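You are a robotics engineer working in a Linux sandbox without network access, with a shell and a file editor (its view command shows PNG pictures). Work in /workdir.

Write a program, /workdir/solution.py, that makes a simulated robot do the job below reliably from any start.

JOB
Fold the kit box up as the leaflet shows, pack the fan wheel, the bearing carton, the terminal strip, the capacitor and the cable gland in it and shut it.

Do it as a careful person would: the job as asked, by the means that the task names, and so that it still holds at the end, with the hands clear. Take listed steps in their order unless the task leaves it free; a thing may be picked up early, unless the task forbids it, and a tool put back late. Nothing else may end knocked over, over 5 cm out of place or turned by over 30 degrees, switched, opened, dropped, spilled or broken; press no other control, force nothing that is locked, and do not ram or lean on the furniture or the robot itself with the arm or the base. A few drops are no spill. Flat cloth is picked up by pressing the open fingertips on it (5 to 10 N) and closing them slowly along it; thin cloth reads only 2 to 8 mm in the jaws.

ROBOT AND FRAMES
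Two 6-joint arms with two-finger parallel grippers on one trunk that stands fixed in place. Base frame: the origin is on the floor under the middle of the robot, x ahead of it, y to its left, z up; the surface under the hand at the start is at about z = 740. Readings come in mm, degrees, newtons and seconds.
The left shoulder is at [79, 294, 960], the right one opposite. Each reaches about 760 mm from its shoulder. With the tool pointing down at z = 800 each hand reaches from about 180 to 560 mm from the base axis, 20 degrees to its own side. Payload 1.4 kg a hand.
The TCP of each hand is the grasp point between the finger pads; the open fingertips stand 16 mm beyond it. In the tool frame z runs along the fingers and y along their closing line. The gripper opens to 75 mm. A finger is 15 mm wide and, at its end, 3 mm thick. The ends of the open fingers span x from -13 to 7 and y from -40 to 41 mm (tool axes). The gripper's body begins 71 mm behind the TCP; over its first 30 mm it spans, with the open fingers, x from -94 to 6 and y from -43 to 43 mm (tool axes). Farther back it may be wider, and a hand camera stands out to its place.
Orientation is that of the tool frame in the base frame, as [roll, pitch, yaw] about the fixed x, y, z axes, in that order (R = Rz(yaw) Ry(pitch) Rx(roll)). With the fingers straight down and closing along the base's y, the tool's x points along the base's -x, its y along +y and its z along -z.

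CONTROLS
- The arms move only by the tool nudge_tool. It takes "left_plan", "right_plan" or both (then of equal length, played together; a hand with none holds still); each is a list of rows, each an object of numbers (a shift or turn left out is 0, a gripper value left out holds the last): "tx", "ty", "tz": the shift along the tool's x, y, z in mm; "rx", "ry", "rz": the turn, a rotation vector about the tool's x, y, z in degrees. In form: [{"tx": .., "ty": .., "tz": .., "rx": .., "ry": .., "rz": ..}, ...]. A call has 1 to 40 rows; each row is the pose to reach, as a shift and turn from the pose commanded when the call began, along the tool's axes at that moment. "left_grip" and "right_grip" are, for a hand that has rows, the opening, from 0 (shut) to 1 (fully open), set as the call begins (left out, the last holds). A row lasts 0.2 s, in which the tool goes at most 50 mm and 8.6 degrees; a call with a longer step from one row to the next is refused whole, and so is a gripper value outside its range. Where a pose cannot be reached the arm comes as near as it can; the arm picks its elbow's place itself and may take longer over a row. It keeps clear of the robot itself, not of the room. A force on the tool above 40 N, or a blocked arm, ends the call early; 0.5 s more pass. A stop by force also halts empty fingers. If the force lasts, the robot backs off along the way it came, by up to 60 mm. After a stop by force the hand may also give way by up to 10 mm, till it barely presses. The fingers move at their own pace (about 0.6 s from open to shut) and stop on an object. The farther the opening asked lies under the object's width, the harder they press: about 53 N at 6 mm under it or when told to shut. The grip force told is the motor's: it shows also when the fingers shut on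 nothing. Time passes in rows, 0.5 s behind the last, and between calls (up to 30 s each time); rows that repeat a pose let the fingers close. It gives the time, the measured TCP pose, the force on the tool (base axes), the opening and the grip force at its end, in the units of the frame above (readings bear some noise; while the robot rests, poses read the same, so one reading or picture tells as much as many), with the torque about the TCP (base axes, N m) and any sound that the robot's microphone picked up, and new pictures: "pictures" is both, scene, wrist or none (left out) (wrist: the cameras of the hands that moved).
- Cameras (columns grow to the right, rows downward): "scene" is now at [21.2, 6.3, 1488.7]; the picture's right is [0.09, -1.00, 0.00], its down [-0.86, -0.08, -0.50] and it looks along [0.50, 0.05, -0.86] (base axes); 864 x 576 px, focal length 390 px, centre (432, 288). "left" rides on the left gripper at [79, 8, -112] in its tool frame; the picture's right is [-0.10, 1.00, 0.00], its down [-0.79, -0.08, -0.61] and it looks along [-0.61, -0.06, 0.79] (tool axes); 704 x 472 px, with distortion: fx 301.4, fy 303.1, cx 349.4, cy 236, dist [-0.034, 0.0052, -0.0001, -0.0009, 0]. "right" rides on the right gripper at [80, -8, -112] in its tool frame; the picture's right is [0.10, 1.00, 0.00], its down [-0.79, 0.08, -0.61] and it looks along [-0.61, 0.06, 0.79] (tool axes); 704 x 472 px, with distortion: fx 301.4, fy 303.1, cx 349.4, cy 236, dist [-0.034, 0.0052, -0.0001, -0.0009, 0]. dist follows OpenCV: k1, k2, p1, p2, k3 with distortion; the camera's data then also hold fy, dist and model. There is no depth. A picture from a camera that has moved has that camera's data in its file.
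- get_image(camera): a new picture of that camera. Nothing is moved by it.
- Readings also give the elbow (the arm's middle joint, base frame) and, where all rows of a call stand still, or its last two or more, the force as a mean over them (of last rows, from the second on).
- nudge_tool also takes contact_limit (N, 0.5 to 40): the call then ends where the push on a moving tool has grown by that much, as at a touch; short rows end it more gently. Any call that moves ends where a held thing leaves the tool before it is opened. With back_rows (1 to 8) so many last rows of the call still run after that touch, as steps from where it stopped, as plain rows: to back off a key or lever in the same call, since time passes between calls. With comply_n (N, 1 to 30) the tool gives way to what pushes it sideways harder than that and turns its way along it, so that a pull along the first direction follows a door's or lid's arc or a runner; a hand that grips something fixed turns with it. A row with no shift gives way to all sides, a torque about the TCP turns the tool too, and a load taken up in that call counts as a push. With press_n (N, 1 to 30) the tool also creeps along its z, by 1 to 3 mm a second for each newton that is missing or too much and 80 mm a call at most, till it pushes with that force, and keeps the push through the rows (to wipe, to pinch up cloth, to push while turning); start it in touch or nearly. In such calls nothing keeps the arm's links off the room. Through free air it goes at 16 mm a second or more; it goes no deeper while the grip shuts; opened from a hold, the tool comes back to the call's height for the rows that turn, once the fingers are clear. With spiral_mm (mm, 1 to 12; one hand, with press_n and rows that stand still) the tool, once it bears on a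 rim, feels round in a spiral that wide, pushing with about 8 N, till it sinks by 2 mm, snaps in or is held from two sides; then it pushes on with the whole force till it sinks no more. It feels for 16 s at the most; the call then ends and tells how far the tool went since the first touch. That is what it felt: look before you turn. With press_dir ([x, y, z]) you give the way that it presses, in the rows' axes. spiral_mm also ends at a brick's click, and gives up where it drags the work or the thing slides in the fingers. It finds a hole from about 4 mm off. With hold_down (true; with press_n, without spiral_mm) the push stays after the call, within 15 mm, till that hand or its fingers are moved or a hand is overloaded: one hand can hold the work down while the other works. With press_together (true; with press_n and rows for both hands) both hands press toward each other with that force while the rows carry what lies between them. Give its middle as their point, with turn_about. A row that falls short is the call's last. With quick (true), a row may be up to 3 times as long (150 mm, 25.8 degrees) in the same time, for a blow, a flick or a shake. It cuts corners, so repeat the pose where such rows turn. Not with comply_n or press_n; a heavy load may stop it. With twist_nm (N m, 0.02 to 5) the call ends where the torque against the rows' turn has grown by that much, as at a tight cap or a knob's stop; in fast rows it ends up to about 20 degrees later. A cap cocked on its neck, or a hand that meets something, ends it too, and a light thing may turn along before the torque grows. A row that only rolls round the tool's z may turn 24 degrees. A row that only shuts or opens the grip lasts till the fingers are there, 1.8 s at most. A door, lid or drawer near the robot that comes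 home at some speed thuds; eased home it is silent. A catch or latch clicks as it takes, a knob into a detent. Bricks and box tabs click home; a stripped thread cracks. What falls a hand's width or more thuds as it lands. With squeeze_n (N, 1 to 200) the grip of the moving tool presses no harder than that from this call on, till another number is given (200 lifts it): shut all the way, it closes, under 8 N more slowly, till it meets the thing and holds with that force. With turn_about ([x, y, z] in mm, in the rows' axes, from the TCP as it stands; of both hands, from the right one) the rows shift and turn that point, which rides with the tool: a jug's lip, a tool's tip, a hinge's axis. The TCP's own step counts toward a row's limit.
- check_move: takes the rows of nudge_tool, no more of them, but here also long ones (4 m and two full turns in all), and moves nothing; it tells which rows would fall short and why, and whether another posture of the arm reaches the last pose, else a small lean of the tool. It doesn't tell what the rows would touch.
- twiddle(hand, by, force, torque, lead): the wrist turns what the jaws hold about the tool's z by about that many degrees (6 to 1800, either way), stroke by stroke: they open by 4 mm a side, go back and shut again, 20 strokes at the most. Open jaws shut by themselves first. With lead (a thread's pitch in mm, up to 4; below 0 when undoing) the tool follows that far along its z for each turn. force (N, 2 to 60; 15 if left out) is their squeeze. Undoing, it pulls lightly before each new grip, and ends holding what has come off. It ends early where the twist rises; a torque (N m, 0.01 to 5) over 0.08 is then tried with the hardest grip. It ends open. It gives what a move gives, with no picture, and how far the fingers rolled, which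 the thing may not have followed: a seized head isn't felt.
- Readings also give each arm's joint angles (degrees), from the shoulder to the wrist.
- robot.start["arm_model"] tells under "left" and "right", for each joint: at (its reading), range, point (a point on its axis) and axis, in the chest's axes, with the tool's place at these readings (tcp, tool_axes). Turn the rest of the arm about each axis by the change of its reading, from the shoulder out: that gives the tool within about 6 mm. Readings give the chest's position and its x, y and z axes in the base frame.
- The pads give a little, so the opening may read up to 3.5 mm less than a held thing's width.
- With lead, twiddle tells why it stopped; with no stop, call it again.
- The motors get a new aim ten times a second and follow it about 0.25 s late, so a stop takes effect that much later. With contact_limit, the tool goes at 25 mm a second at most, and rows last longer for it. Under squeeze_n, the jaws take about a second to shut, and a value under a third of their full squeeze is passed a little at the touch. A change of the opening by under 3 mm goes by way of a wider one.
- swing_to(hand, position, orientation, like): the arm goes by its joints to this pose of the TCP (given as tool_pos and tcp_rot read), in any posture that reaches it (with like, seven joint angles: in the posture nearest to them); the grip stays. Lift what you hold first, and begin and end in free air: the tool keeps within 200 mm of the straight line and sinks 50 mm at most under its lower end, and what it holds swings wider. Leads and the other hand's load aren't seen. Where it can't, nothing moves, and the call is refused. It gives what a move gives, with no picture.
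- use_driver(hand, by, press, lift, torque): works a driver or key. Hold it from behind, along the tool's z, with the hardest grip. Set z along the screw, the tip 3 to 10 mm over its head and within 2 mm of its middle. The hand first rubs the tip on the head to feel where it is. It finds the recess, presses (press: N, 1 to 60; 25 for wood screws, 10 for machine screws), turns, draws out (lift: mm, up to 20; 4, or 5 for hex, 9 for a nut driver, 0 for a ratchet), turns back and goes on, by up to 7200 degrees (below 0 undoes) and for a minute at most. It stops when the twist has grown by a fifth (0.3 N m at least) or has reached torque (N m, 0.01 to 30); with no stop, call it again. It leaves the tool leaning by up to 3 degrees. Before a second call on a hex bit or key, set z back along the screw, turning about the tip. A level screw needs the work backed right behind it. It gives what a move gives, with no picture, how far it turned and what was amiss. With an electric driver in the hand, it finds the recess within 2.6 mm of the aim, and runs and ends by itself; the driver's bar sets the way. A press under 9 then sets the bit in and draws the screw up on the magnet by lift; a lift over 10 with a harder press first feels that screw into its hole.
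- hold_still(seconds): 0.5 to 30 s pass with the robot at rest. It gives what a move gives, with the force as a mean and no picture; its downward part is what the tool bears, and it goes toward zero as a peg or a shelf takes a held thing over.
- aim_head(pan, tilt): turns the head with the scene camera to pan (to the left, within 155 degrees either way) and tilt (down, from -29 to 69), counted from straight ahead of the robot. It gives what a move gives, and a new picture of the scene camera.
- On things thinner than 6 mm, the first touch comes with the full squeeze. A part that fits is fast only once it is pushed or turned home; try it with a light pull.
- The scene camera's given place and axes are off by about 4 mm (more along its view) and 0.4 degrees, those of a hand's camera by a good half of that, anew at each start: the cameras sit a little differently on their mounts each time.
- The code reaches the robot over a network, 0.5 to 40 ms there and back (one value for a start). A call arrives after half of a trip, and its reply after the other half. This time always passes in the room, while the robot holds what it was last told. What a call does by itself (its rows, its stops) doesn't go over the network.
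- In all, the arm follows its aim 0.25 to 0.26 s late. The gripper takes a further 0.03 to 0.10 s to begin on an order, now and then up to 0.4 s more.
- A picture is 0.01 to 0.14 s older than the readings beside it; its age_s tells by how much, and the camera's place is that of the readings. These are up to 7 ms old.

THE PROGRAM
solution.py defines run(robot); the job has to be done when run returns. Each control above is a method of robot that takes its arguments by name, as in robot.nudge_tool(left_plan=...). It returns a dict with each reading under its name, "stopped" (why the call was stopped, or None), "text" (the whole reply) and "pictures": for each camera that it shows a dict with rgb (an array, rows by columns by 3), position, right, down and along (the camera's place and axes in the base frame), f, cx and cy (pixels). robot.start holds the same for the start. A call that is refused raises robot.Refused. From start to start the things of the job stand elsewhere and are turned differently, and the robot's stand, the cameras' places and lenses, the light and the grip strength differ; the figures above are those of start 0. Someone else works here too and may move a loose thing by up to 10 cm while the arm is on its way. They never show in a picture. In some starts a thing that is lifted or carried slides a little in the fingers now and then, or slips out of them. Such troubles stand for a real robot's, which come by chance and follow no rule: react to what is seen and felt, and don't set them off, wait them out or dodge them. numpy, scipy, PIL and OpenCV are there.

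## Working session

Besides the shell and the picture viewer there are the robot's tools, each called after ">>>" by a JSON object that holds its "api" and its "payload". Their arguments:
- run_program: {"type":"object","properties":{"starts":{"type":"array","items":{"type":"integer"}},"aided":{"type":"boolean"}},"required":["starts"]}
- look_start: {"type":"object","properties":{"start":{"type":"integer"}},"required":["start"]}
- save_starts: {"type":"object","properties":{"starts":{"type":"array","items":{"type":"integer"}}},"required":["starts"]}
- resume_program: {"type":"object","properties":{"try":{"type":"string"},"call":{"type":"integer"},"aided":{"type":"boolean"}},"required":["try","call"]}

Start 0 reads:
clock: 0.0
left_tool_pos: [338.0, 208.6, 977.6]
left_tcp_rot: [180.0, 0.5, 180.0]
left_ft_force: [1.1, 0.6, -0.2]
left_wrist_torque: [-0.01, 0.01, 0.01]
left_grip_width: 74.9
left_grip_force: 0.2
left_joint angles: [15.9, 13.2, 0.0, 90.2, 76.1, 90.2, 15.9]
left_elbow: [137.6, 276.6, 1215.2]
right_tool_pos: [257.8, -87.5, 1008.1]
right_tcp_rot: [-179.3, -0.5, -179.7]
right_ft_force: [0.4, 0.2, 1.1]
right_wrist_torque: [0.02, 0.02, 0.03]
right_grip_width: 74.9
right_grip_force: 0.1
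right_joint angles: [41.5, 12.0, 0.0, 84.9, 83.8, 90.2, 41.2]
right_elbow: [119.2, -249.4, 1216.8]
chest position: [-0.0, -0.1, 960.1]
chest axes: [[1.0, 0.0, 0.0], [0.0, 1.0, 0.0], [0.0, 0.0, 1.0]]
head pan, tilt: [5.4, 59.8]
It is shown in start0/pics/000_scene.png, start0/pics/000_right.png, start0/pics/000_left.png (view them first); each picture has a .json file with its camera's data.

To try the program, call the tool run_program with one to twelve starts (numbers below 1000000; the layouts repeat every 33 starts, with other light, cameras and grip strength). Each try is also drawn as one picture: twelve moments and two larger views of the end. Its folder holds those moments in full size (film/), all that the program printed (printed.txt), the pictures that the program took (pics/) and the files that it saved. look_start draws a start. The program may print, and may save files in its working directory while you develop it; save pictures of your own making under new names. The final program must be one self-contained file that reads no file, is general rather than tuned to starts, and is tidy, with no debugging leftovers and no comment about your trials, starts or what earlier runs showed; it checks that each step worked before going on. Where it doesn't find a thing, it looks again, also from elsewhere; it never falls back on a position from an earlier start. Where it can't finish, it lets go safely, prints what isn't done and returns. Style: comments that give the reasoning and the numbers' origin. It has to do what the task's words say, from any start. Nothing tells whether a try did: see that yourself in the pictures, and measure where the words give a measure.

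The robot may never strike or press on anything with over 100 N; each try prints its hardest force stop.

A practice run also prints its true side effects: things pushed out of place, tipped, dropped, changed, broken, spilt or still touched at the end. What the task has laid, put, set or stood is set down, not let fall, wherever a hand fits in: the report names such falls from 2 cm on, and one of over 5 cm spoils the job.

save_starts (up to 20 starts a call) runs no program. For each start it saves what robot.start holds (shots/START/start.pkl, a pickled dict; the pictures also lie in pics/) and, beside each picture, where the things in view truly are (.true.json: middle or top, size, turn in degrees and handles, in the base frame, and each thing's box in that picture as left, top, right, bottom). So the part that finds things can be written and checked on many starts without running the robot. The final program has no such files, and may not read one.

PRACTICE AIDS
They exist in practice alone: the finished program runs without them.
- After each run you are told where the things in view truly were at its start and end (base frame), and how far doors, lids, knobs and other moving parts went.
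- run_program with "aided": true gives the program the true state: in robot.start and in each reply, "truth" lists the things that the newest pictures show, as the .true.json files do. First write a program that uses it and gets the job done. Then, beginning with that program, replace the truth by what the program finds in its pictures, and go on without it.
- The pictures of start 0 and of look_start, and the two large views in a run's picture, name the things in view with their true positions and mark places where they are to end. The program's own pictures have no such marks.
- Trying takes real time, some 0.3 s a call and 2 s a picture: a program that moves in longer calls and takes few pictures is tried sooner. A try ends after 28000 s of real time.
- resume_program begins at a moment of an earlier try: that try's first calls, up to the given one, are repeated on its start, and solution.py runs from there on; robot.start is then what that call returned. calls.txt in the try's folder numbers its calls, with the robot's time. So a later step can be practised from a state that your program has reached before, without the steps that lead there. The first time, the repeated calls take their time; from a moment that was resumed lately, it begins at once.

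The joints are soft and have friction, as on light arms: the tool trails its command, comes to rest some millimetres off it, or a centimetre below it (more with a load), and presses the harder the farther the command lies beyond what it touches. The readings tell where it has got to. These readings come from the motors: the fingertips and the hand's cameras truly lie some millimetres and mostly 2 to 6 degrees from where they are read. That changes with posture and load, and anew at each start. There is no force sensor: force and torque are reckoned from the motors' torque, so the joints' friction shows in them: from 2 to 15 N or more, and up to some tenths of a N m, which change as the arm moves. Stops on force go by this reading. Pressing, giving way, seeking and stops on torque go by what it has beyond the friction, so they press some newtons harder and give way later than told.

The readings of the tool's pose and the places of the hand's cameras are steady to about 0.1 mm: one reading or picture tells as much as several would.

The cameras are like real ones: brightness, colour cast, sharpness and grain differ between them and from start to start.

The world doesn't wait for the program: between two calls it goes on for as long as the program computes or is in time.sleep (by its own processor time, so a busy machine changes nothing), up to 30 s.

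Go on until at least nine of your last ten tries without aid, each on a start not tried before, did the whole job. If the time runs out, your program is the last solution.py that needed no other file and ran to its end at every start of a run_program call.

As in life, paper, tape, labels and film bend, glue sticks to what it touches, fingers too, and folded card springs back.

```bash
cd /workdir && ls -laR . | head -50 && cat start0/pics/*.json && nproc && free -g && python3 -c "import cv2, numpy, scipy; print(cv2.__version__, numpy.__version__, scipy.__version__)"
```

```text
.:
total 16
drwxr-xr-x  4 agent agent 4096 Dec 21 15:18 .
drwxr-xr-x 22 root  root  4096 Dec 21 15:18 ..
drwxr-xr-x  2 agent agent 4096 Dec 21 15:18 pics
drwxr-xr-x  3 agent agent 4096 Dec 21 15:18 start0

./pics:
total 8
drwxr-xr-x 2 agent agent 4096 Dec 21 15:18 .
drwxr-xr-x 4 agent agent 4096 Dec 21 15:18 ..

./start0:
total 12
drwxr-xr-x 3 agent agent 4096 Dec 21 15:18 .
drwxr-xr-x 4 agent agent 4096 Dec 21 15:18 ..
drwxr-xr-x 2 agent agent 4096 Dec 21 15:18 pics

./start0/pics:
total 1440
drwxr-xr-x 2 agent agent   4096 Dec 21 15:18 .
drwxr-xr-x 3 agent agent   4096 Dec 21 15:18 ..
-rw-r--r-- 1 agent agent    274 Jan  1  1970 000_left.json
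-rw-r--r-- 1 agent agent 409649 Jan  1  1970 000_left.png
-rw-r--r-- 1 agent agent    276 Jan  1  1970 000_right.json
-rw-r--r-- 1 agent agent 378236 Jan  1  1970 000_right.png
-rw-r--r-- 1 agent agent    193 Jan  1  1970 000_scene.json
-rw-r--r-- 1 agent agent 658408 Jan  1  1970 000_scene.png
{"position": [257.9, 216.6, 1088.0], "right": [0.0969, 0.9953, 0.0012], "down": [0.783, -0.077, 0.6172], "along": [0.6144, -0.0589, -0.7868], "f": 301.4, "cx": 349.4, "cy": 236.0, "fy": 303.1, "dist": [-0.034, 0.0052, -0.0001, -0.0009, 0], "model": "radial", "age_s": 0.027}{"position": [179.6, -93.5, 1120.8], "right": [-0.1033, 0.9946, -0.0106], "down": [0.7924, 0.0888, 0.6036], "along": [0.6013, 0.0539, -0.7972], "f": 301.4, "cx": 349.4, "cy": 236.0, "fy": 303.1, "dist": [-0.034, 0.0052, -0.0001, -0.0009, 0], "model": "radial", "age_s": 0.022}{"position": [21.2, 6.3, 1488.7], "right": [0.0943, -0.9955, 0.0], "down": [-0.8605, -0.0815, -0.5028], "along": [0.5006, 0.0474, -0.8644], "f": 389.8, "cx": 432.0, "cy": 288.0, "age_s": 0.025}2
               total        used        free      shared  buff/cache   available
Mem:               3           0           3           0           0           3
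Swap:              0           0           0
4.12.0 2.3.5 1.16.1
```

View /workdir/start0/pics/000_scene.png

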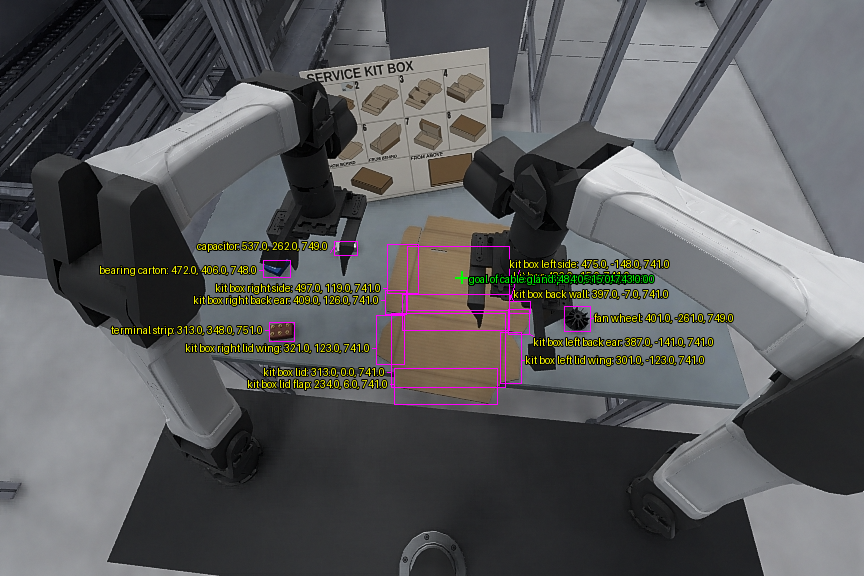

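View /workdir/start0/pics/000_right.png

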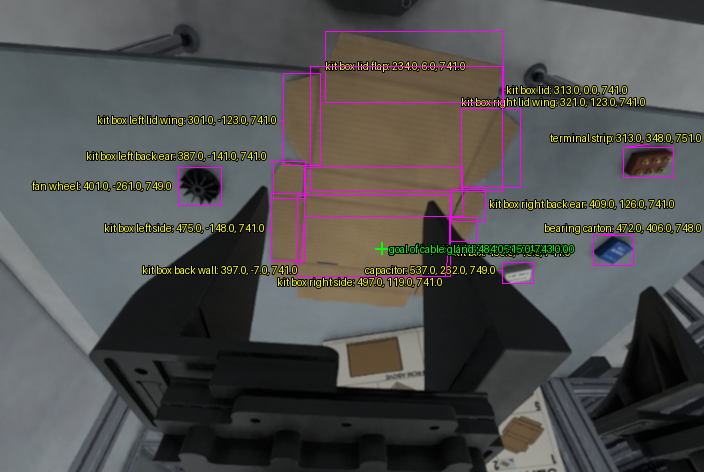

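View /workdir/start0/pics/000_left.png

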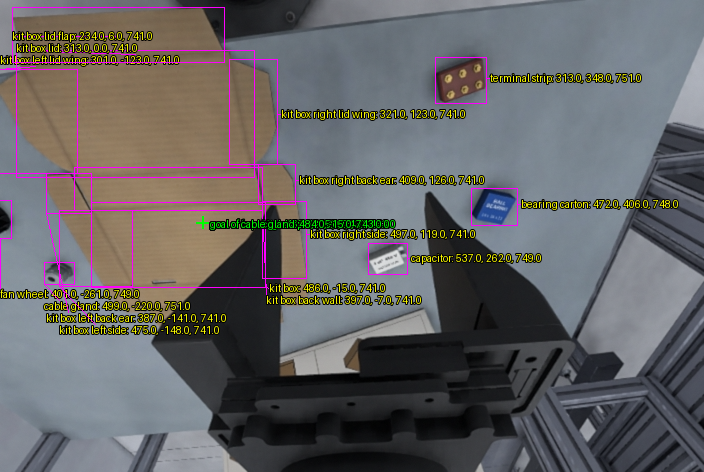

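>>> {"api": "save_starts", "payload": {"starts": [0,1,2,3,4,5,6,7,8,9,10,11,12,13,14,15,16,17,18,19]}}

```text
shots/0: start.pkl, pics/000_scene.true.json, pics/000_right.true.json, pics/000_left.true.json
shots/1: start.pkl, pics/000_scene.true.json, pics/000_right.true.json, pics/000_left.true.json
shots/2: start.pkl, pics/000_scene.true.json, pics/000_right.true.json, pics/000_left.true.json
shots/3: start.pkl, pics/000_scene.true.json, pics/000_right.true.json, pics/000_left.true.json
shots/4: start.pkl, pics/000_scene.true.json, pics/000_right.true.json, pics/000_left.true.json
shots/5: start.pkl, pics/000_scene.true.json, pics/000_right.true.json, pics/000_left.true.json
shots/6: start.pkl, pics/000_scene.true.json, pics/000_right.true.json, pics/000_left.true.json
shots/7: start.pkl, pics/000_scene.true.json, pics/000_right.true.json, pics/000_left.true.json
shots/8: start.pkl, pics/000_scene.true.json, pics/000_right.true.json, pics/000_left.true.json
shots/9: start.pkl, pics/000_scene.true.json, pics/000_right.true.json, pics/000_left.true.json
shots/10: start.pkl, pics/000_scene.true.json, pics/000_right.true.json, pics/000_left.true.json
shots/11: start.pkl, pics/000_scene.true.json, pics/000_right.true.json, pics/000_left.true.json
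shots/12: start.pkl, pics/000_scene.true.json, pics/000_right.true.json, pics/000_left.true.json
shots/13: start.pkl, pics/000_scene.true.json, pics/000_right.true.json, pics/000_left.true.json
shots/14: start.pkl, pics/000_scene.true.json, pics/000_right.true.json, pics/000_left.true.json
shots/15: start.pkl, pics/000_scene.true.json, pics/000_right.true.json, pics/000_left.true.json
shots/16: start.pkl, pics/000_scene.true.json, pics/000_right.true.json, pics/000_left.true.json
shots/17: start.pkl, pics/000_scene.true.json, pics/000_right.true.json, pics/000_left.true.json
shots/18: start.pkl, pics/000_scene.true.json, pics/000_right.true.json, pics/000_left.true.json
shots/19: start.pkl, pics/000_scene.true.json, pics/000_right.true.json, pics/000_left.true.json
```

>>> {"api": "look_start", "payload": {"start": 1}}

```text
clock: 0.0
left_tool_pos: [344.3, 503.8, 951.4]
left_tcp_rot: [179.2, 0.0, -179.8]
left_ft_force: [-0.9, -0.3, -0.5]
left_wrist_torque: [0.02, -0.01, 0.03]
left_grip_width: 74.7
left_grip_force: 0.0
left_joint angles: [-31.5, 25.2, 0.0, 80.2, 74.2, 90.7, -31.3]
left_elbow: [176.1, 369.7, 1197.8]
right_tool_pos: [343.0, -195.7, 971.4]
right_tcp_rot: [179.6, 0.0, -179.9]
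right_ft_force: [-0.3, 0.1, -1.1]
right_wrist_torque: [0.0, 0.02, 0.01]
right_grip_width: 74.7
right_grip_force: 0.0
right_joint angles: [17.5, 15.5, 0.0, 88.9, 75.5, 89.6, 17.5]
right_elbow: [146.3, -271.7, 1217.0]
chest position: [0.1, -0.0, 959.9]
chest axes: [[1.0, 0.0, 0.0], [0.0, 1.0, 0.0], [0.0, 0.0, 1.0]]
head pan, tilt: [-14.9, 56.7]
pictures: runs/002_start1/pics/000_scene.png, runs/002_start1/pics/000_right.png, runs/002_start1/pics/000_left.png
```

```bash
cd /workdir && ls shots/0 shots/0/pics && cat shots/0/pics/000_scene.true.json && echo && python3 -c "
import pickle
s=pickle.load(open('shots/0/start.pkl','rb'))
for k,v in s.items():
    if k=='pictures':
        for c,p in v.items(): print(c,{a:(b if a!='rgb' else b.shape) for a,b in p.items()})
    else: print(k,':',v)
"
```

```text
shots/0:
pics
start.pkl

shots/0/pics:
000_left.json
000_left.png
000_left.true.json
000_right.json
000_right.png
000_right.true.json
000_scene.json
000_scene.png
000_scene.true.json
{"time_s": 0.0, "things": [{"name": "kit box", "centre": [486.0, -15.0, 741.0], "size": [223.0, 133.0, 3.0], "yaw": 85.0, "tilt": 0, "foot_top_z": [740.0, 743.0], "box": [407, 246, 509, 310]}, {"name": "fan wheel", "centre": [401.0, -261.0, 749.0], "size": [50.0, 50.0, 18.0], "yaw": -123.0, "tilt": 0, "foot_top_z": [740.0, 758.0], "box": [564, 306, 590, 331]}, {"name": "kit box inside", "top": [484.0, -15.0, 743.0], "size": [196.0, 96.0], "yaw": 85.0}, {"name": "bearing carton", "centre": [472.0, 406.0, 748.0], "size": [40.0, 40.0, 17.0], "yaw": 70.0, "tilt": 0, "foot_top_z": [740.0, 757.0], "box": [263, 260, 290, 277]}, {"name": "terminal strip", "centre": [313.0, 348.0, 751.0], "size": [46.0, 30.0, 22.0], "yaw": -77.0, "tilt": 0, "foot_top_z": [740.0, 762.0], "box": [269, 322, 294, 341]}, {"name":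 "capacitor", "centre": [537.0, 262.0, 749.0], "size": [51.0, 28.0, 18.0], "yaw": 109.0, "tilt": 0, "foot_top_z": [740.0, 758.0], "box": [334, 241, 357, 255]}, {"name": "cable gland", "centre": [499.0, -220.0, 751.0], "size": [27.0, 27.0, 23.0], "yaw": 36.0, "tilt": 0, "foot_top_z": [740.0, 763.0]}, {"name": "kit box right lid wing", "centre": [321.0, 123.0, 741.0], "handles": [[312.0, 136.0, 741.0]], "moves": "turns", "axis": [1.0, -0.08, 0.0], "pivot": [322.0, 106.0, 741.0], "now": 0.0, "shut_open": [90.0, 0.0], "box": [376, 315, 404, 364]}, {"name": "kit box right back ear", "centre": [409.0, 126.0, 741.0], "handles": [[390.0, 124.0, 741.0]], "moves": "turns", "axis": [0.08, 1.0, 0.0], "pivot": [434.0, 125.0, 741.0], "now": 0.0, "shut_open": [90.0, 0.0], "box": [385, 290, 406, 314]}, {"name": "kit box left lid wing", "centre": [301.0, -123.0, 741.0], "handles": [[289.0, -135.0, 741.0]], "moves": "turns", "axis": [-1.0, 0.08, 0.0], "pivot": [305.0, -107.0, 741.0], "now": 0.0, "shut_open": [90.0, 0.0], "box": [500, 332, 521, 383]}, {"name": "kit box lid flap", "centre": [234.0, 6.0, 741.0], "handles": [[223.0, 7.0, 741.0]], "moves": "turns", "axis": [0.08, 1.0, 0.0], "pivot": [252.0, 5.0, 741.0], "now": -0.0, "shut_open": [90.0, 0.0], "box": [394, 368, 497, 404]}, {"name": "kit box lid", "centre": [313.0, 0.0, 741.0], "moves": "turns", "axis": [0.08, 1.0, 0.0], "pivot": [375.0, -5.0, 741.0], "now": -0.0, "shut_open": [90.0, 0.0], "box": [391, 313, 505, 387]}, {"name": "kit box right side", "centre": [497.0, 119.0, 741.0], "moves": "turns", "axis": [1.0, -0.08, 0.0], "pivot": [495.0, 96.0, 741.0], "now": 0.0, "shut_open": [90.0, 0.0], "box": [387, 244, 418, 293]}, {"name": "kit box left back ear", "centre": [387.0, -141.0, 741.0], "handles": [[369.0, -130.0, 741.0]], "moves":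 "turns", "axis": [0.08, 1.0, 0.0], "pivot": [412.0, -144.0, 741.0], "now": 0.0, "shut_open": [90.0, 0.0], "box": [508, 309, 529, 334]}, {"name": "kit box back wall", "centre": [397.0, -7.0, 741.0], "moves": "turns", "axis": [0.08, 1.0, 0.0], "pivot": [420.0, -9.0, 741.0], "now": -0.0, "shut_open": [90.0, 0.0], "box": [402, 294, 509, 330]}, {"name": "kit box left side", "centre": [475.0, -148.0, 741.0], "moves": "turns", "axis": [-1.0, 0.08, 0.0], "pivot": [477.0, -126.0, 741.0], "now": 0.0, "shut_open": [90.0, 0.0], "box": [509, 301, 530, 313]}]}
stopped : None
text : clock: 0.0
left_tool_pos: [338.0, 208.6, 977.6]
left_tcp_rot: [180.0, 0.5, 180.0]
left_ft_force: [1.1, 0.6, -0.2]
left_wrist_torque: [-0.01, 0.01, 0.01]
left_grip_width: 74.9
left_grip_force: 0.2
left_joint angles: [15.9, 13.2, 0.0, 90.2, 76.1, 90.2, 15.9]
left_elbow: [137.6, 276.6, 1215.2]
right_tool_pos: [257.8, -87.5, 1008.1]
right_tcp_rot: [-179.3, -0.5, -179.7]
right_ft_force: [0.4, 0.2, 1.1]
right_wrist_torque: [0.02, 0.02, 0.03]
right_grip_width: 74.9
right_grip_force: 0.1
right_joint angles: [41.5, 12.0, 0.0, 84.9, 83.8, 90.2, 41.2]
right_elbow: [119.2, -249.4, 1216.8]
chest position: [-0.0, -0.1, 960.1]
chest axes: [[1.0, 0.0, 0.0], [0.0, 1.0, 0.0], [0.0, 0.0, 1.0]]
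head pan, tilt: [5.4, 59.8]
clock : 0.0
left_tool_pos : [338.0, 208.6, 977.6]
left_tcp_rot : [180.0, 0.5, 180.0]
left_ft_force : [1.1, 0.6, -0.2]
left_wrist_torque : [-0.01, 0.01, 0.01]
left_grip_width : 74.9
left_grip_force : 0.2
left_joint angles : [15.9, 13.2, 0.0, 90.2, 76.1, 90.2, 15.9]
left_elbow : [137.6, 276.6, 1215.2]
right_tool_pos : [257.8, -87.5, 1008.1]
right_tcp_rot : [-179.3, -0.5, -179.7]
right_ft_force : [0.4, 0.2, 1.1]
right_wrist_torque : [0.02, 0.02, 0.03]
right_grip_width : 74.9
right_grip_force : 0.1
right_joint angles : [41.5, 12.0, 0.0, 84.9, 83.8, 90.2, 41.2]
right_elbow : [119.2, -249.4, 1216.8]
chest position : [-0.0, -0.1, 960.1]
chest axes : [[1.0, 0.0, 0.0], [0.0, 1.0, 0.0], [0.0, 0.0, 1.0]]
head pan, tilt : [5.4, 59.8]
scene {'position': array([  21.2,    6.3, 1488.7]), 'right': array([ 0.0943, -0.9955,  0.    ]), 'down': array([-0.8605, -0.0815, -0.5028]), 'along': array([ 0.5006,  0.0474, -0.8644]), 'f': 389.8, 'cx': 432.0, 'cy': 288.0, 'age_s': 0.025, 'rgb': (576, 864, 3)}
right {'position': array([ 179.6,  -93.5, 1120.8]), 'right': array([-0.1033,  0.9946, -0.0106]), 'down': array([0.7924, 0.0888, 0.6036]), 'along': array([ 0.6013,  0.0539, -0.7972]), 'f': 301.4, 'cx': 349.4, 'cy': 236.0, 'fy': 303.1, 'dist': array([-0.034 ,  0.0052, -0.0001, -0.0009,  0.    ]), 'model': 'radial', 'age_s': 0.022, 'rgb': (472, 704, 3)}
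left {'position': array([ 257.9,  216.6, 1088. ]), 'right': array([0.0969, 0.9953, 0.0012]), 'down': array([ 0.783 , -0.077 ,  0.6172]), 'along': array([ 0.6144, -0.0589, -0.7868]), 'f': 301.4, 'cx': 349.4, 'cy': 236.0, 'fy': 303.1, 'dist': array([-0.034 ,  0.0052, -0.0001, -0.0009,  0.    ]), 'model': 'radial', 'age_s': 0.027, 'rgb': (472, 704, 3)}
arm_model : {'left': {'at': [15.92, 13.22, 0.0, 90.25, 76.08, 90.15, 15.92], 'range': [[-148.0, 173.0], [-88.0, 118.0], [0.0, 0.0], [2.0, 175.0], [-88.0, 88.0], [2.0, 178.0], [-118.0, 118.0]], 'point': [[60.0, 300.0, -40.9], [79.2, 294.5, 0.0], [79.2, 294.5, 0.0], [137.3, 277.9, 257.0], [379.9, 208.7, 258.3], [418.4, 197.8, 184.6], [380.7, 208.6, 149.0]], 'axis': [[0.0, 0.0, -1.0], [0.2743, 0.9616, 0.0], [0.0, 0.0, 0.0], [0.2743, 0.9616, 0.0], [0.2743, 0.9616, 0.0], [0.9616, -0.2743, 0.0078], [-0.0082, -0.0004, 1.0]], 'slides': [False, False, False, False, False, False, False], 'tcp': [337.8, 208.7, 17.6], 'tool_axes': [[-1.0, 0.0, -0.0082], [0.0, 1.0, 0.0004], [0.0082, 0.0004, -1.0]]}, 'right': {'at': [41.46, 12.04, 0.0, 84.9, 83.84, 90.2, 41.17], 'range': [[-148.0, 173.0], [-88.0, 118.0], [0.0, 0.0], [2.0, 175.0], [-88.0, 88.0], [2.0, 178.0], [-118.0, 118.0]], 'point': [[60.0, -300.0, -40.9], [75.0, -286.7, 0.0], [75.0, -286.7, 0.0], [116.2, -250.3, 258.2], [303.9, -84.5, 288.2], [332.8, -59.0, 213.6], [302.9, -85.6, 178.9]], 'axis': [[0.0, 0.0, 1.0], [-0.6621, 0.7494, 0.0], [0.0, 0.0, 0.0], [-0.6621, 0.7494, 0.0], [-0.6621, 0.7494, 0.0], [-0.7494, -0.662, 0.0135], [-0.0078, -0.0116, -0.9999]], 'slides': [False, False, False, False, False, False, False], 'tcp': [257.9, -87.3, 48.2], 'tool_axes': [[-1.0, -0.005, 0.0079], [-0.0051, 0.9999, -0.0116], [-0.0078, -0.0116, -0.9999]]}}
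```

View /workdir/runs/002_start1/pics/000_scene.png

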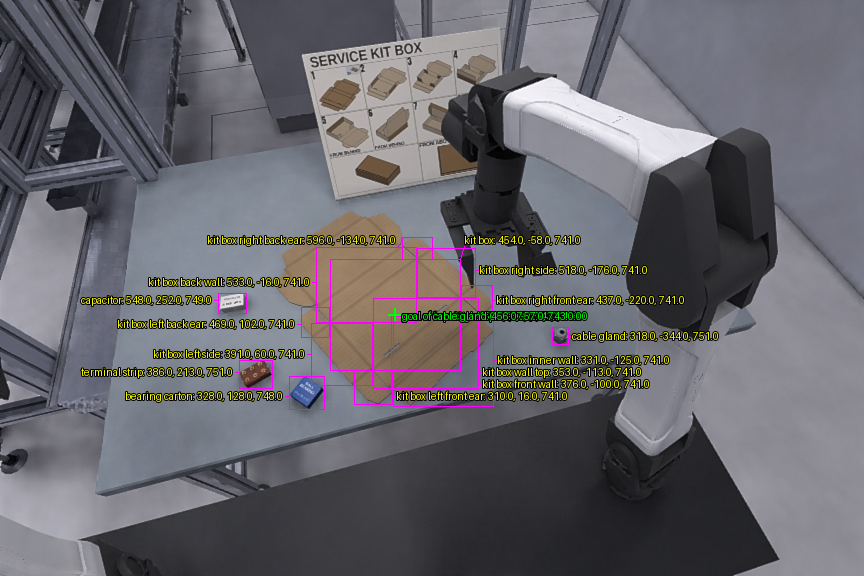

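>>> {"api": "save_starts", "payload": {"starts": [20,21,22,23,24,25,26,27,28,29,30,31,32]}}

```text
shots/20: start.pkl, pics/000_scene.true.json, pics/000_right.true.json, pics/000_left.true.json
shots/21: start.pkl, pics/000_scene.true.json, pics/000_right.true.json, pics/000_left.true.json
shots/22: start.pkl, pics/000_scene.true.json, pics/000_right.true.json, pics/000_left.true.json
shots/23: start.pkl, pics/000_scene.true.json, pics/000_right.true.json, pics/000_left.true.json
shots/24: start.pkl, pics/000_scene.true.json, pics/000_right.true.json, pics/000_left.true.json
shots/25: start.pkl, pics/000_scene.true.json, pics/000_right.true.json, pics/000_left.true.json
shots/26: start.pkl, pics/000_scene.true.json, pics/000_right.true.json, pics/000_left.true.json
shots/27: start.pkl, pics/000_scene.true.json, pics/000_right.true.json, pics/000_left.true.json
shots/28: start.pkl, pics/000_scene.true.json, pics/000_right.true.json, pics/000_left.true.json
shots/29: start.pkl, pics/000_scene.true.json, pics/000_right.true.json, pics/000_left.true.json
shots/30: start.pkl, pics/000_scene.true.json, pics/000_right.true.json, pics/000_left.true.json
shots/31: start.pkl, pics/000_scene.true.json, pics/000_right.true.json, pics/000_left.true.json
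shots/32: start.pkl, pics/000_scene.true.json, pics/000_right.true.json, pics/000_left.true.json
```

```bash
cd /workdir && mkdir -p dev && cat > dev/survey.py <<'E'
import json,glob,pickle,numpy as np
for s in range(33):
    T={}
    for c in ['scene','left','right']:
        try:
            for t in json.load(open(f'shots/{s}/pics/000_{c}.true.json'))['things']: T[t['name']]=t
        except Exception as e: pass
    if not T: continue
    st=pickle.load(open(f'shots/{s}/start.pkl','rb'))
    b=T.get('kit box'); 
    bw=T.get('kit box back wall')
    d=np.array(bw['pivot'])-np.array(b['centre']) if bw else None
    print(s,'box',b['centre'][:2],b['size'],b['yaw'],'back dir %.0f'%np.degrees(np.arctan2(d[1],d[0])) if bw else '', '|',' '.join('%s(%d,%d)'%(n[:3],*T[n]['centre'][:2]) if n in T else n[:3]+'?' for n in ['fan wheel','bearing carton','terminal strip','capacitor','cable gland']))
E
python3 dev/survey.py
```

```text
0 box [486.0, -15.0] [223.0, 133.0, 3.0] 85.0 back dir 175 | fan(401,-261) bea(472,406) ter(313,348) cap(537,262) cab(499,-220)
1 box [454.0, -58.0] [223.0, 133.0, 3.0] -62.0 back dir 28 | fan? bea(328,128) ter(386,213) cap(548,252) cab(318,-344)
2 box [417.0, -13.0] [223.0, 133.0, 3.0] -98.0  | fan(566,-423) bea(265,294) ter(558,206) cap(339,214) cab(454,-399)
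3 box [462.0, 6.0] [223.0, 133.0, 3.0] -89.0 back dir 1 | fan(411,-340) bea(491,304) ter(527,231) cap(379,235) cab(660,-314)
4 box [446.0, -68.0] [223.0, 133.0, 3.0] -85.0  | fan(432,-374) bea(535,179) ter(300,138) cap(498,310) cab(604,-252)
5 box [424.0, 21.0] [223.0, 133.0, 3.0] -115.0 back dir -26 | fan(511,-241) bea(326,275) ter(557,233) cap(518,321) cab(332,-219)
6 box [496.0, -68.0] [223.0, 133.0, 3.0] 116.0 back dir -154 | fan(499,-330) bea(478,380) ter(358,125) cap(340,281) cab(345,-333)
7 box [449.0, -110.0] [223.0, 133.0, 3.0] -124.0 back dir -35 | fan(506,-415) bea(517,160) ter(448,161) cap(310,118) cab(361,-310)
8 box [370.0, -112.0] [223.0, 133.0, 3.0] -71.0  | fan(465,-326) bea(442,190) ter(250,243) cap(335,188) cab(385,-307)
9 box [514.0, -116.0] [223.0, 133.0, 3.0] 104.0 back dir -166 | fan(537,-359) bea(369,125) ter(565,196) cap(464,153) cab(299,-374)
10 box [359.0, -109.0] [223.0, 133.0, 3.0] -117.0  | fan(344,-401) bea(466,81) ter(276,195) cap(216,107) cab(281,-354)
11 box [427.0, -129.0] [223.0, 133.0, 3.0] -97.0 back dir -7 | fan(402,-492) bea(503,77) ter(388,200) cap(483,223) cab(486,-327)
12 box [377.0, 65.0] [223.0, 133.0, 3.0] -107.0 back dir -17 | fan(668,-273) bea(360,442) ter(542,392) cap(323,344) cab(385,-179)
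13 box [341.0, -155.0] [223.0, 133.0, 3.0] -83.0  | fan(306,-420) bea(313,191) ter(456,133) cap(602,232) cab(564,-403)
14 box [474.0, -85.0] [223.0, 133.0, 3.0] -100.0 back dir -10 | fan(483,-288) bea(343,202) ter(350,107) cap(450,258) cab(505,-375)
15 box [354.0, -167.0] [223.0, 133.0, 3.0] -101.0 back dir -10 | fan(346,-423) bea(448,35) ter(335,59) cap(405,177) cab(234,-422)
16 box [389.0, -42.0] [223.0, 133.0, 3.0] -58.0 back dir 32 | fan(427,-410) bea(673,128) ter(412,289) cap(619,247) cab(487,-226)
17 box [372.0, -127.0] [223.0, 133.0, 3.0] -83.0 back dir 7 | fan(328,-401) bea(462,90) ter(383,111) cap(582,96) cab(408,-364)
18 box [392.0, -36.0] [223.0, 133.0, 3.0] 35.0 back dir 125 | fan(418,-315) bea(306,316) ter(232,240) cap(265,391) cab(324,-251)
19 box [356.0, -145.0] [223.0, 133.0, 3.0] -101.0  | fan(456,-429) bea(261,206) ter(418,331) cap(350,150) cab(542,-374)
20 box [376.0, -138.0] [223.0, 133.0, 3.0] 83.0 back dir 173 | fan(538,-432) bea(505,50) ter(451,313) cap(426,201) cab(258,-371)
21 box [324.0, -2.0] [223.0, 133.0, 3.0] -81.0 back dir 9 | fan(307,-311) bea(261,240) ter(446,263) cap(332,380) cab(476,-187)
22 box [357.0, -150.0] [223.0, 133.0, 3.0] -100.0 back dir -10 | fan(432,-461) bea(468,291) ter(496,214) cap(239,185) cab(335,-437)
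23 box [440.0, -118.0] [223.0, 133.0, 3.0] -111.0 back dir -21 | fan(702,-385) bea(393,163) ter(484,90) cap(533,191) cab(404,-322)
24 box [432.0, -49.0] [223.0, 133.0, 3.0] -102.0 back dir -12 | fan(413,-278) bea(393,166) ter(513,188) cap(420,260) cab(552,-279)
25 box [362.0, -146.0] [223.0, 133.0, 3.0] -108.0  | fan(384,-498) bea(383,243) ter(423,46) cap(278,97) cab(290,-385)
26 box [466.0, -18.0] [223.0, 133.0, 3.0] -74.0 back dir 15 | fan(532,-219) bea(300,209) ter(469,200) cap(538,335) cab(645,-217)
27 box [392.0, -26.0] [223.0, 133.0, 3.0] -115.0 back dir -26 | fan(271,-344) bea(297,205) ter(352,290) cap(514,213) cab(403,-315)
28 box [442.0, 11.0] [223.0, 133.0, 3.0] -45.0 back dir 45 | fan(422,-229) bea(539,335) ter(453,417) cap(372,269) cab(285,-214)
29 box [472.0, 4.0] [223.0, 133.0, 3.0] -67.0  | fan(605,-213) bea(563,271) ter(450,233) cap(635,277) cab(582,-288)
30 box [371.0, -79.0] [223.0, 133.0, 3.0] -110.0  | fan(304,-433) bea(260,172) ter(465,122) cap(388,302) cab(403,-380)
31 box [321.0, -114.0] [223.0, 133.0, 3.0] -81.0 back dir 10 | fan(505,-285) bea(355,100) ter(338,278) cap(195,96) cab(374,-393)
32 box [448.0, -5.0] [223.0, 133.0, 3.0] -86.0  | fan(335,-360) bea(487,252) ter(349,205) cap(563,269) cab(417,-332)
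```

```bash
cd /workdir && cat > dev/mont.py <<'E'
import pickle,numpy as np,cv2
ims=[]
for s in [2,5,6,9,13,16,18,20,21,25,28,31]:
    st=pickle.load(open(f'shots/{s}/start.pkl','rb'))
    im=st['pictures']['scene']['rgb'][:,:,::-1].copy()
    cv2.putText(im,str(s),(10,50),0,1.6,(0,0,255),3)
    ims.append(cv2.resize(im,(504,336),interpolation=cv2.INTER_AREA))
cv2.imwrite('pics/mont.png',np.vstack([np.hstack(ims[i:i+3]) for i in range(0,12,3)]))
E
python3 dev/mont.py
cat > solution.py <<'E'
import numpy as np
from PIL import Image
def run(robot):
    r=robot.swing_to(hand='left',position=[300,480,980],orientation=[180,0,180])
    print(r['text'])
    r=robot.swing_to(hand='right',position=[300,-480,980],orientation=[180,0,180])
    print(r['text'])
    r=robot.aim_head(pan=0,tilt=45)
    print(r['text'])
    print(r.keys())
E
```

```text
(no output)
```

View /workdir/pics/mont.png

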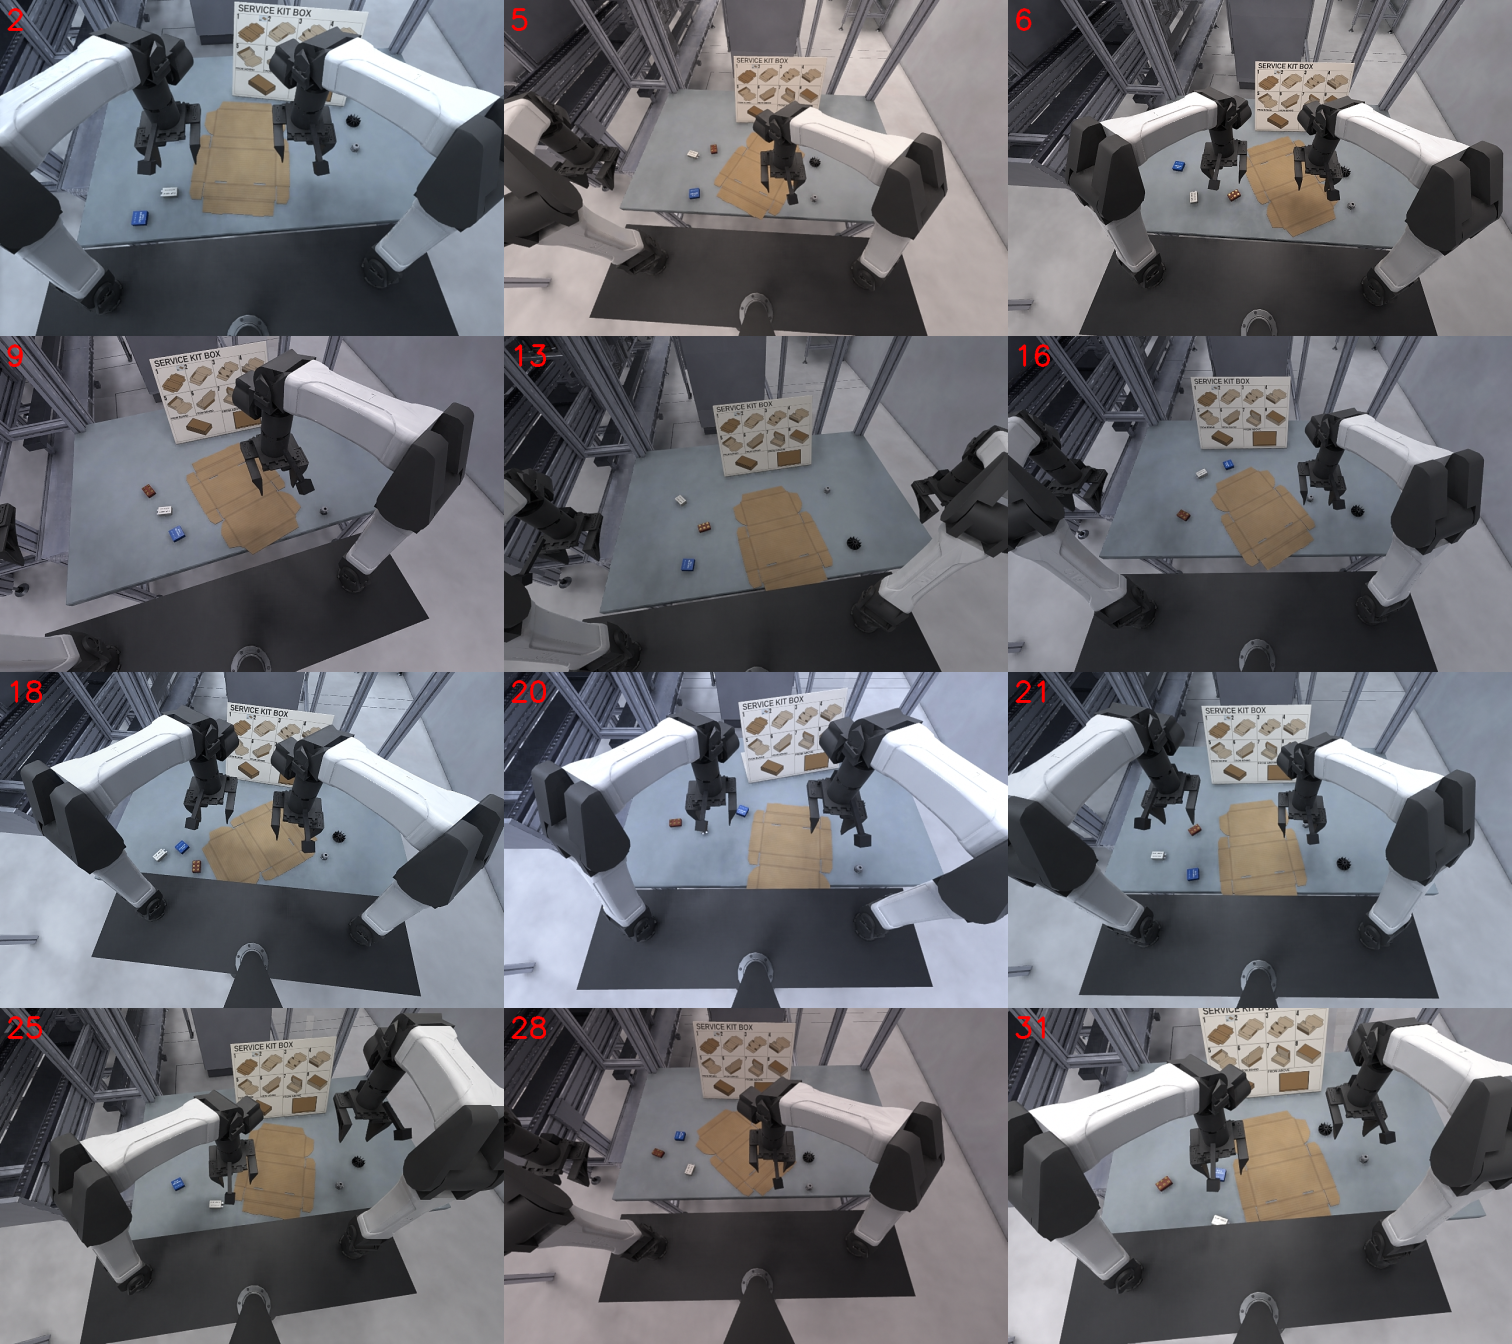

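>>> {"api": "run_program", "payload": {"starts": [3], "aided": true}}

```text
start 3: the program ran to its end; ended at 3 s after 3 calls; force stops 0; side effects: none; picture: runs/004_start3/film.png
truly, at the start (base frame, mm): kit box middle [462.0, 6.0, 741.0], turned -89.0 degrees; fan wheel middle [411.0, -340.0, 749.0], turned -49.0 degrees; kit box inside top [463.0, 6.0, 743.0], turned -89.0 degrees; bearing carton middle [491.0, 304.0, 748.0], turned -169.0 degrees; terminal strip middle [527.0, 231.0, 751.0], turned -17.0 degrees; capacitor middle [379.0, 235.0, 749.0], turned 110.0 degrees; cable gland middle [660.0, -314.0, 751.0], turned -69.0 degrees; kit box right front ear middle [372.0, -129.0, 741.0], turned to -0.0 degrees (shut 90.0, open 0.0); kit box inner wall middle [321.0, 4.0, 741.0], turned to -0.0 degrees (shut 90.0, open 0.0); kit box wall top middle [347.0, 4.0, 741.0], turned to -0.0 degrees (shut 90.0, open 0.0); kit box front wall middle [372.0, 5.0, 741.0], turned to -0.0 degrees (shut 90.0, open 0.0); kit box right side middle [464.0, -128.0, 741.0], turned to 0.0 degrees (shut 90.0, open 0.0); kit box right back ear middle [553.0, -126.0, 741.0], turned to 0.0 degrees (shut 90.0, open 0.0); kit box left front ear middle [368.0, 139.0, 741.0], turned to -0.0 degrees (shut 90.0, open 0.0); kit box back wall middle [551.0, 8.0, 741.0], turned to -0.0 degrees (shut 90.0, open 0.0); kit box left side middle [459.0, 140.0, 741.0], turned to 0.0 degrees (shut 90.0, open 0.0)
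truly, at the end (base frame, mm): kit box middle [462.0, 6.0, 741.0], turned -89.0 degrees; fan wheel middle [411.0, -340.0, 749.0], turned -49.0 degrees; kit box inside top [463.0, 6.0, 743.0], turned -89.0 degrees; bearing carton middle [491.0, 304.0, 748.0], turned -169.0 degrees; terminal strip middle [527.0, 231.0, 751.0], turned -17.0 degrees; capacitor middle [379.0, 235.0, 749.0], turned 110.0 degrees; cable gland middle [660.0, -314.0, 751.0], turned -69.0 degrees; kit box left front ear middle [368.0, 139.0, 741.0], turned to -0.0 degrees (shut 90.0, open 0.0); kit box right front ear middle [372.0, -129.0, 741.0], turned to -0.0 degrees (shut 90.0, open 0.0); kit box left side middle [459.0, 140.0, 741.0], turned to 0.0 degrees (shut 90.0, open 0.0)
truly, parts that move: kit box right front ear turns from 90 (shut) to 0 (open) degrees: -0 at the start, -0 to -0 on the way, -0 at the end; kit box inner wall turns from 90 (shut) to 0 (open) degrees: -0 at the start, -0 to -0 on the way, -0 at the end; kit box wall top turns from 90 (shut) to 0 (open) degrees: -0 at the start, -0 to -0 on the way, -0 at the end; kit box front wall turns from 90 (shut) to 0 (open) degrees: -0 at the start, -0 to -0 on the way, -0 at the end; kit box right side turns from 90 (shut) to 0 (open) degrees: 0 at the start, 0 to 0 on the way, 0 at the end; kit box right back ear turns from 90 (shut) to 0 (open) degrees: 0 at the start, 0 to 0 on the way, 0 at the end; kit box left front ear turns from 90 (shut) to 0 (open) degrees: -0 at the start, -0 to -0 on the way, -0 at the end; kit box back wall turns from 90 (shut) to 0 (open) degrees: -0 at the start, -0 to -0 on the way, -0 at the end
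.6, -180.0]
left_ft_force: [-1.0, -0.9, -1.3]
left_wrist_torque: [0.0, 0.01, -0.05]
left_grip_width: 75.0
left_grip_force: 0.0
left_joint angles: [-32.5, 14.3, 0.0, 88.7, 77.6, 90.2, -32.5]
left_elbow: [134.2, 347.8, 1217.3]
right_tool_pos: [313.4, -112.8, 951.4]
right_tcp_rot: [179.7, -0.2, -179.9]
right_ft_force: [-0.5, -0.4, 0.4]
right_wrist_torque: [-0.05, -0.03, 0.0]
right_grip_width: 75.1
right_grip_force: 0.1
right_joint angles: [32.0, 17.6, 0.0, 90.7, 71.6, 89.6, 31.9]
right_elbow: [145.1, -245.9, 1211.7]
chest position: [0.1, 0.1, 960.1]
chest axes: [[1.0, 0.0, 0.0], [0.0, 1.0, 0.0], [0.0, 0.0, 1.0]]
head pan, tilt: [2.8, 52.3]
clock: 2.3
left_tool_pos: [298.9, 480.7, 979.7]
left_tcp_rot: [-179.9, -0.4, -180.0]
left_ft_force: [0.0, -1.1, -0.8]
left_wrist_torque: [-0.01, 0.01, 0.02]
left_grip_width: 75.0
left_grip_force: 0.1
left_joint angles: [-32.5, 14.3, 0.0, 88.6, 77.5, 90.1, -32.5]
left_elbow: [134.2, 347.8, 1217.3]
right_tool_pos: [300.7, -482.3, 977.2]
right_tcp_rot: [-179.4, -0.5, -180.0]
right_ft_force: [-0.8, 0.0, -0.8]
right_wrist_torque: [0.01, 0.02, -0.02]
right_grip_width: 75.1
right_grip_force: 0.0
right_joint angles: [-32.3, 14.5, 0.0, 88.9, 76.6, 90.8, -32.3]
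right_elbow: [132.6, -345.5, 1217.9]
chest position: [0.1, 0.1, 960.1]
chest axes: [[1.0, -0.0001, 0.0], [0.0001, 1.0, 0.0], [0.0, 0.0, 1.0]]
head pan, tilt: [2.8, 52.3]
clock: 3.4
left_tool_pos: [298.9, 480.7, 979.7]
left_tcp_rot: [-179.9, -0.4, -180.0]
left_ft_force: [-0.2, 0.3, 0.3]
left_wrist_torque: [0.01, 0.06, -0.01]
left_grip_width: 75.0
left_grip_force: 0.0
left_joint angles: [-32.5, 14.3, 0.0, 88.6, 77.5, 90.1, -32.5]
left_elbow: [134.2, 347.8, 1217.3]
right_tool_pos: [300.5, -482.2, 977.4]
right_tcp_rot: [-179.4, -0.5, 179.9]
right_ft_force: [0.2, -1.0, -1.1]
right_wrist_torque: [-0.03, 0.01, -0.04]
right_grip_width: 75.1
right_grip_force: 0.0
right_joint angles: [-32.3, 14.4, 0.0, 88.9, 76.7, 90.8, -32.2]
right_elbow: [132.6, -345.5, 1217.9]
chest position: [0.1, 0.1, 960.1]
chest axes: [[1.0, 0.0, 0.0], [0.0, 1.0, 0.0], [0.0, 0.0, 1.0]]
head pan, tilt: [0.1, 45.0]
dict_keys(['stopped', 'text', 'clock', 'left_tool_pos', 'left_tcp_rot', 'left_ft_force', 'left_wrist_torque', 'left_grip_width', 'left_grip_force', 'left_joint angles', 'left_elbow', 'right_tool_pos', 'right_tcp_rot', 'right_ft_force', 'right_wrist_torque', 'right_grip_width', 'right_grip_force', 'right_joint angles', 'right_elbow', 'chest position', 'chest axes', 'head pan, tilt', 'truth', 'pictures'])
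```

```bash
cd /workdir && ls runs/004_start3 runs/004_start3/pics runs/004_start3/film && cat runs/004_start3/calls.txt && python3 -c "
import cv2
im=cv2.imread(sorted(__import__('glob').glob('runs/004_start3/pics/*scene.png'))[-1])
cv2.imwrite('pics/a.png',cv2.resize(im[60:520,220:680],None,fx=3,fy=3,interpolation=cv2.INTER_CUBIC))
"
```

```text
runs/004_start3:
calls.txt
film
film.png
pics
printed.txt
solution.py

runs/004_start3/film:
00_0s.png
01_0s.png
02_0s.png
03_3s.png
04_3s.png
05_3s.png
06_3s.png
07_3s.png
08_3s.png
09_3s.png
10_3s.png
11_3s.png

runs/004_start3/pics:
000_left.json
000_left.png
000_right.json
000_right.png
000_scene.json
000_scene.png
003_scene.json
003_scene.png
1 0.9 s swing_to
2 2.3 s swing_to
3 3.4 s aim_head
```

View /workdir/pics/a.png

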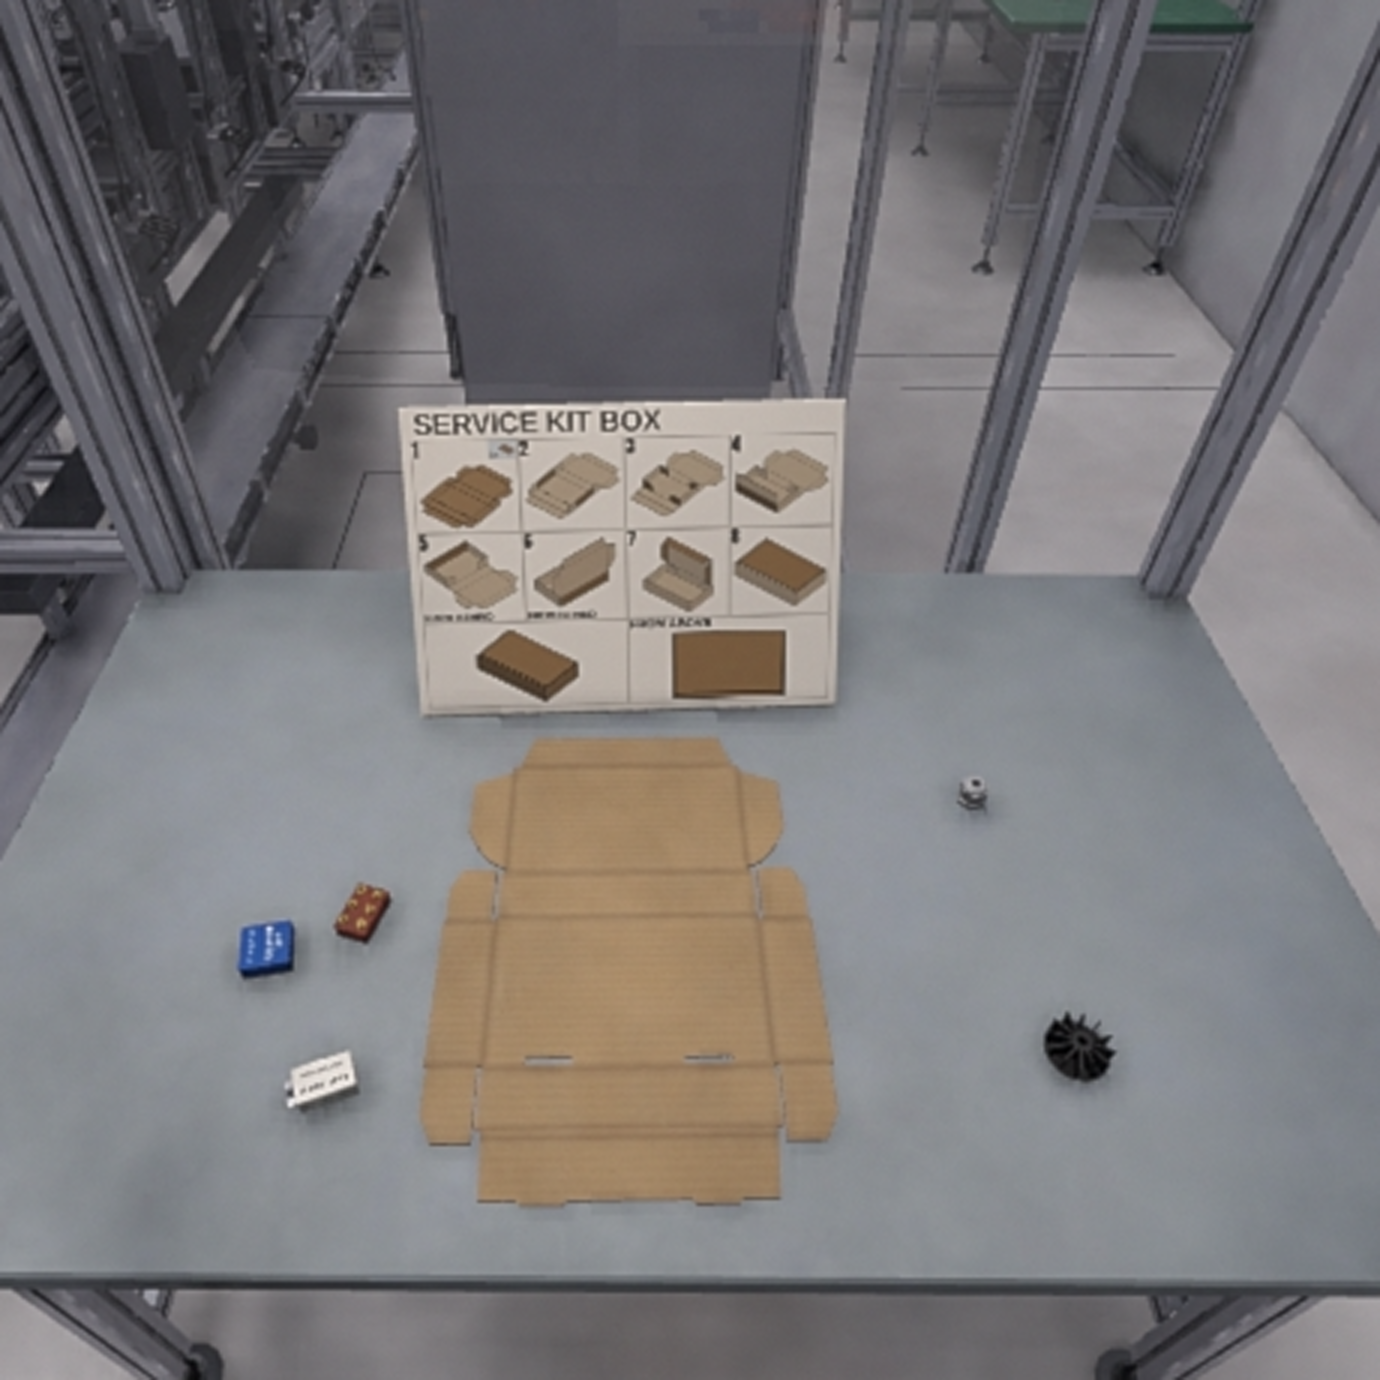

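```bash
cd /workdir && cat > solution.py <<'E'
import numpy as np
from scipy.spatial.transform import Rotation as Rot
def rpy(R): return Rot.from_matrix(R).as_euler('xyz',degrees=True).tolist()
D=Rot.from_euler('xyz',[180,0,180],degrees=True).as_matrix()
def run(robot):
    r=robot.swing_to(hand='left',position=[300,480,980],orientation=[180,0,180])
    for p,pit in [([600,-60,930],-70),([680,-60,950],-75),([680,60,950],-75),([680,-60,880],-75),([680,60,880],-75)]:
        R=Rot.from_euler('y',pit,degrees=True).as_matrix()@D
        try:
            r=robot.swing_to(hand='right',position=p,orientation=rpy(R))
            robot.get_image(camera='right')
        except robot.Refused as e: print(e)
    for p,pit in [([400,-100,860],15),([400,0,830],15),([560,-100,850],15),([680,-100,850],0)]:
        R=Rot.from_euler('y',pit,degrees=True).as_matrix()@D
        try:
            r=robot.swing_to(hand='right',position=p,orientation=rpy(R))
            robot.get_image(camera='right')
        except robot.Refused as e: print(e)
E
```

```text
(no output)
```

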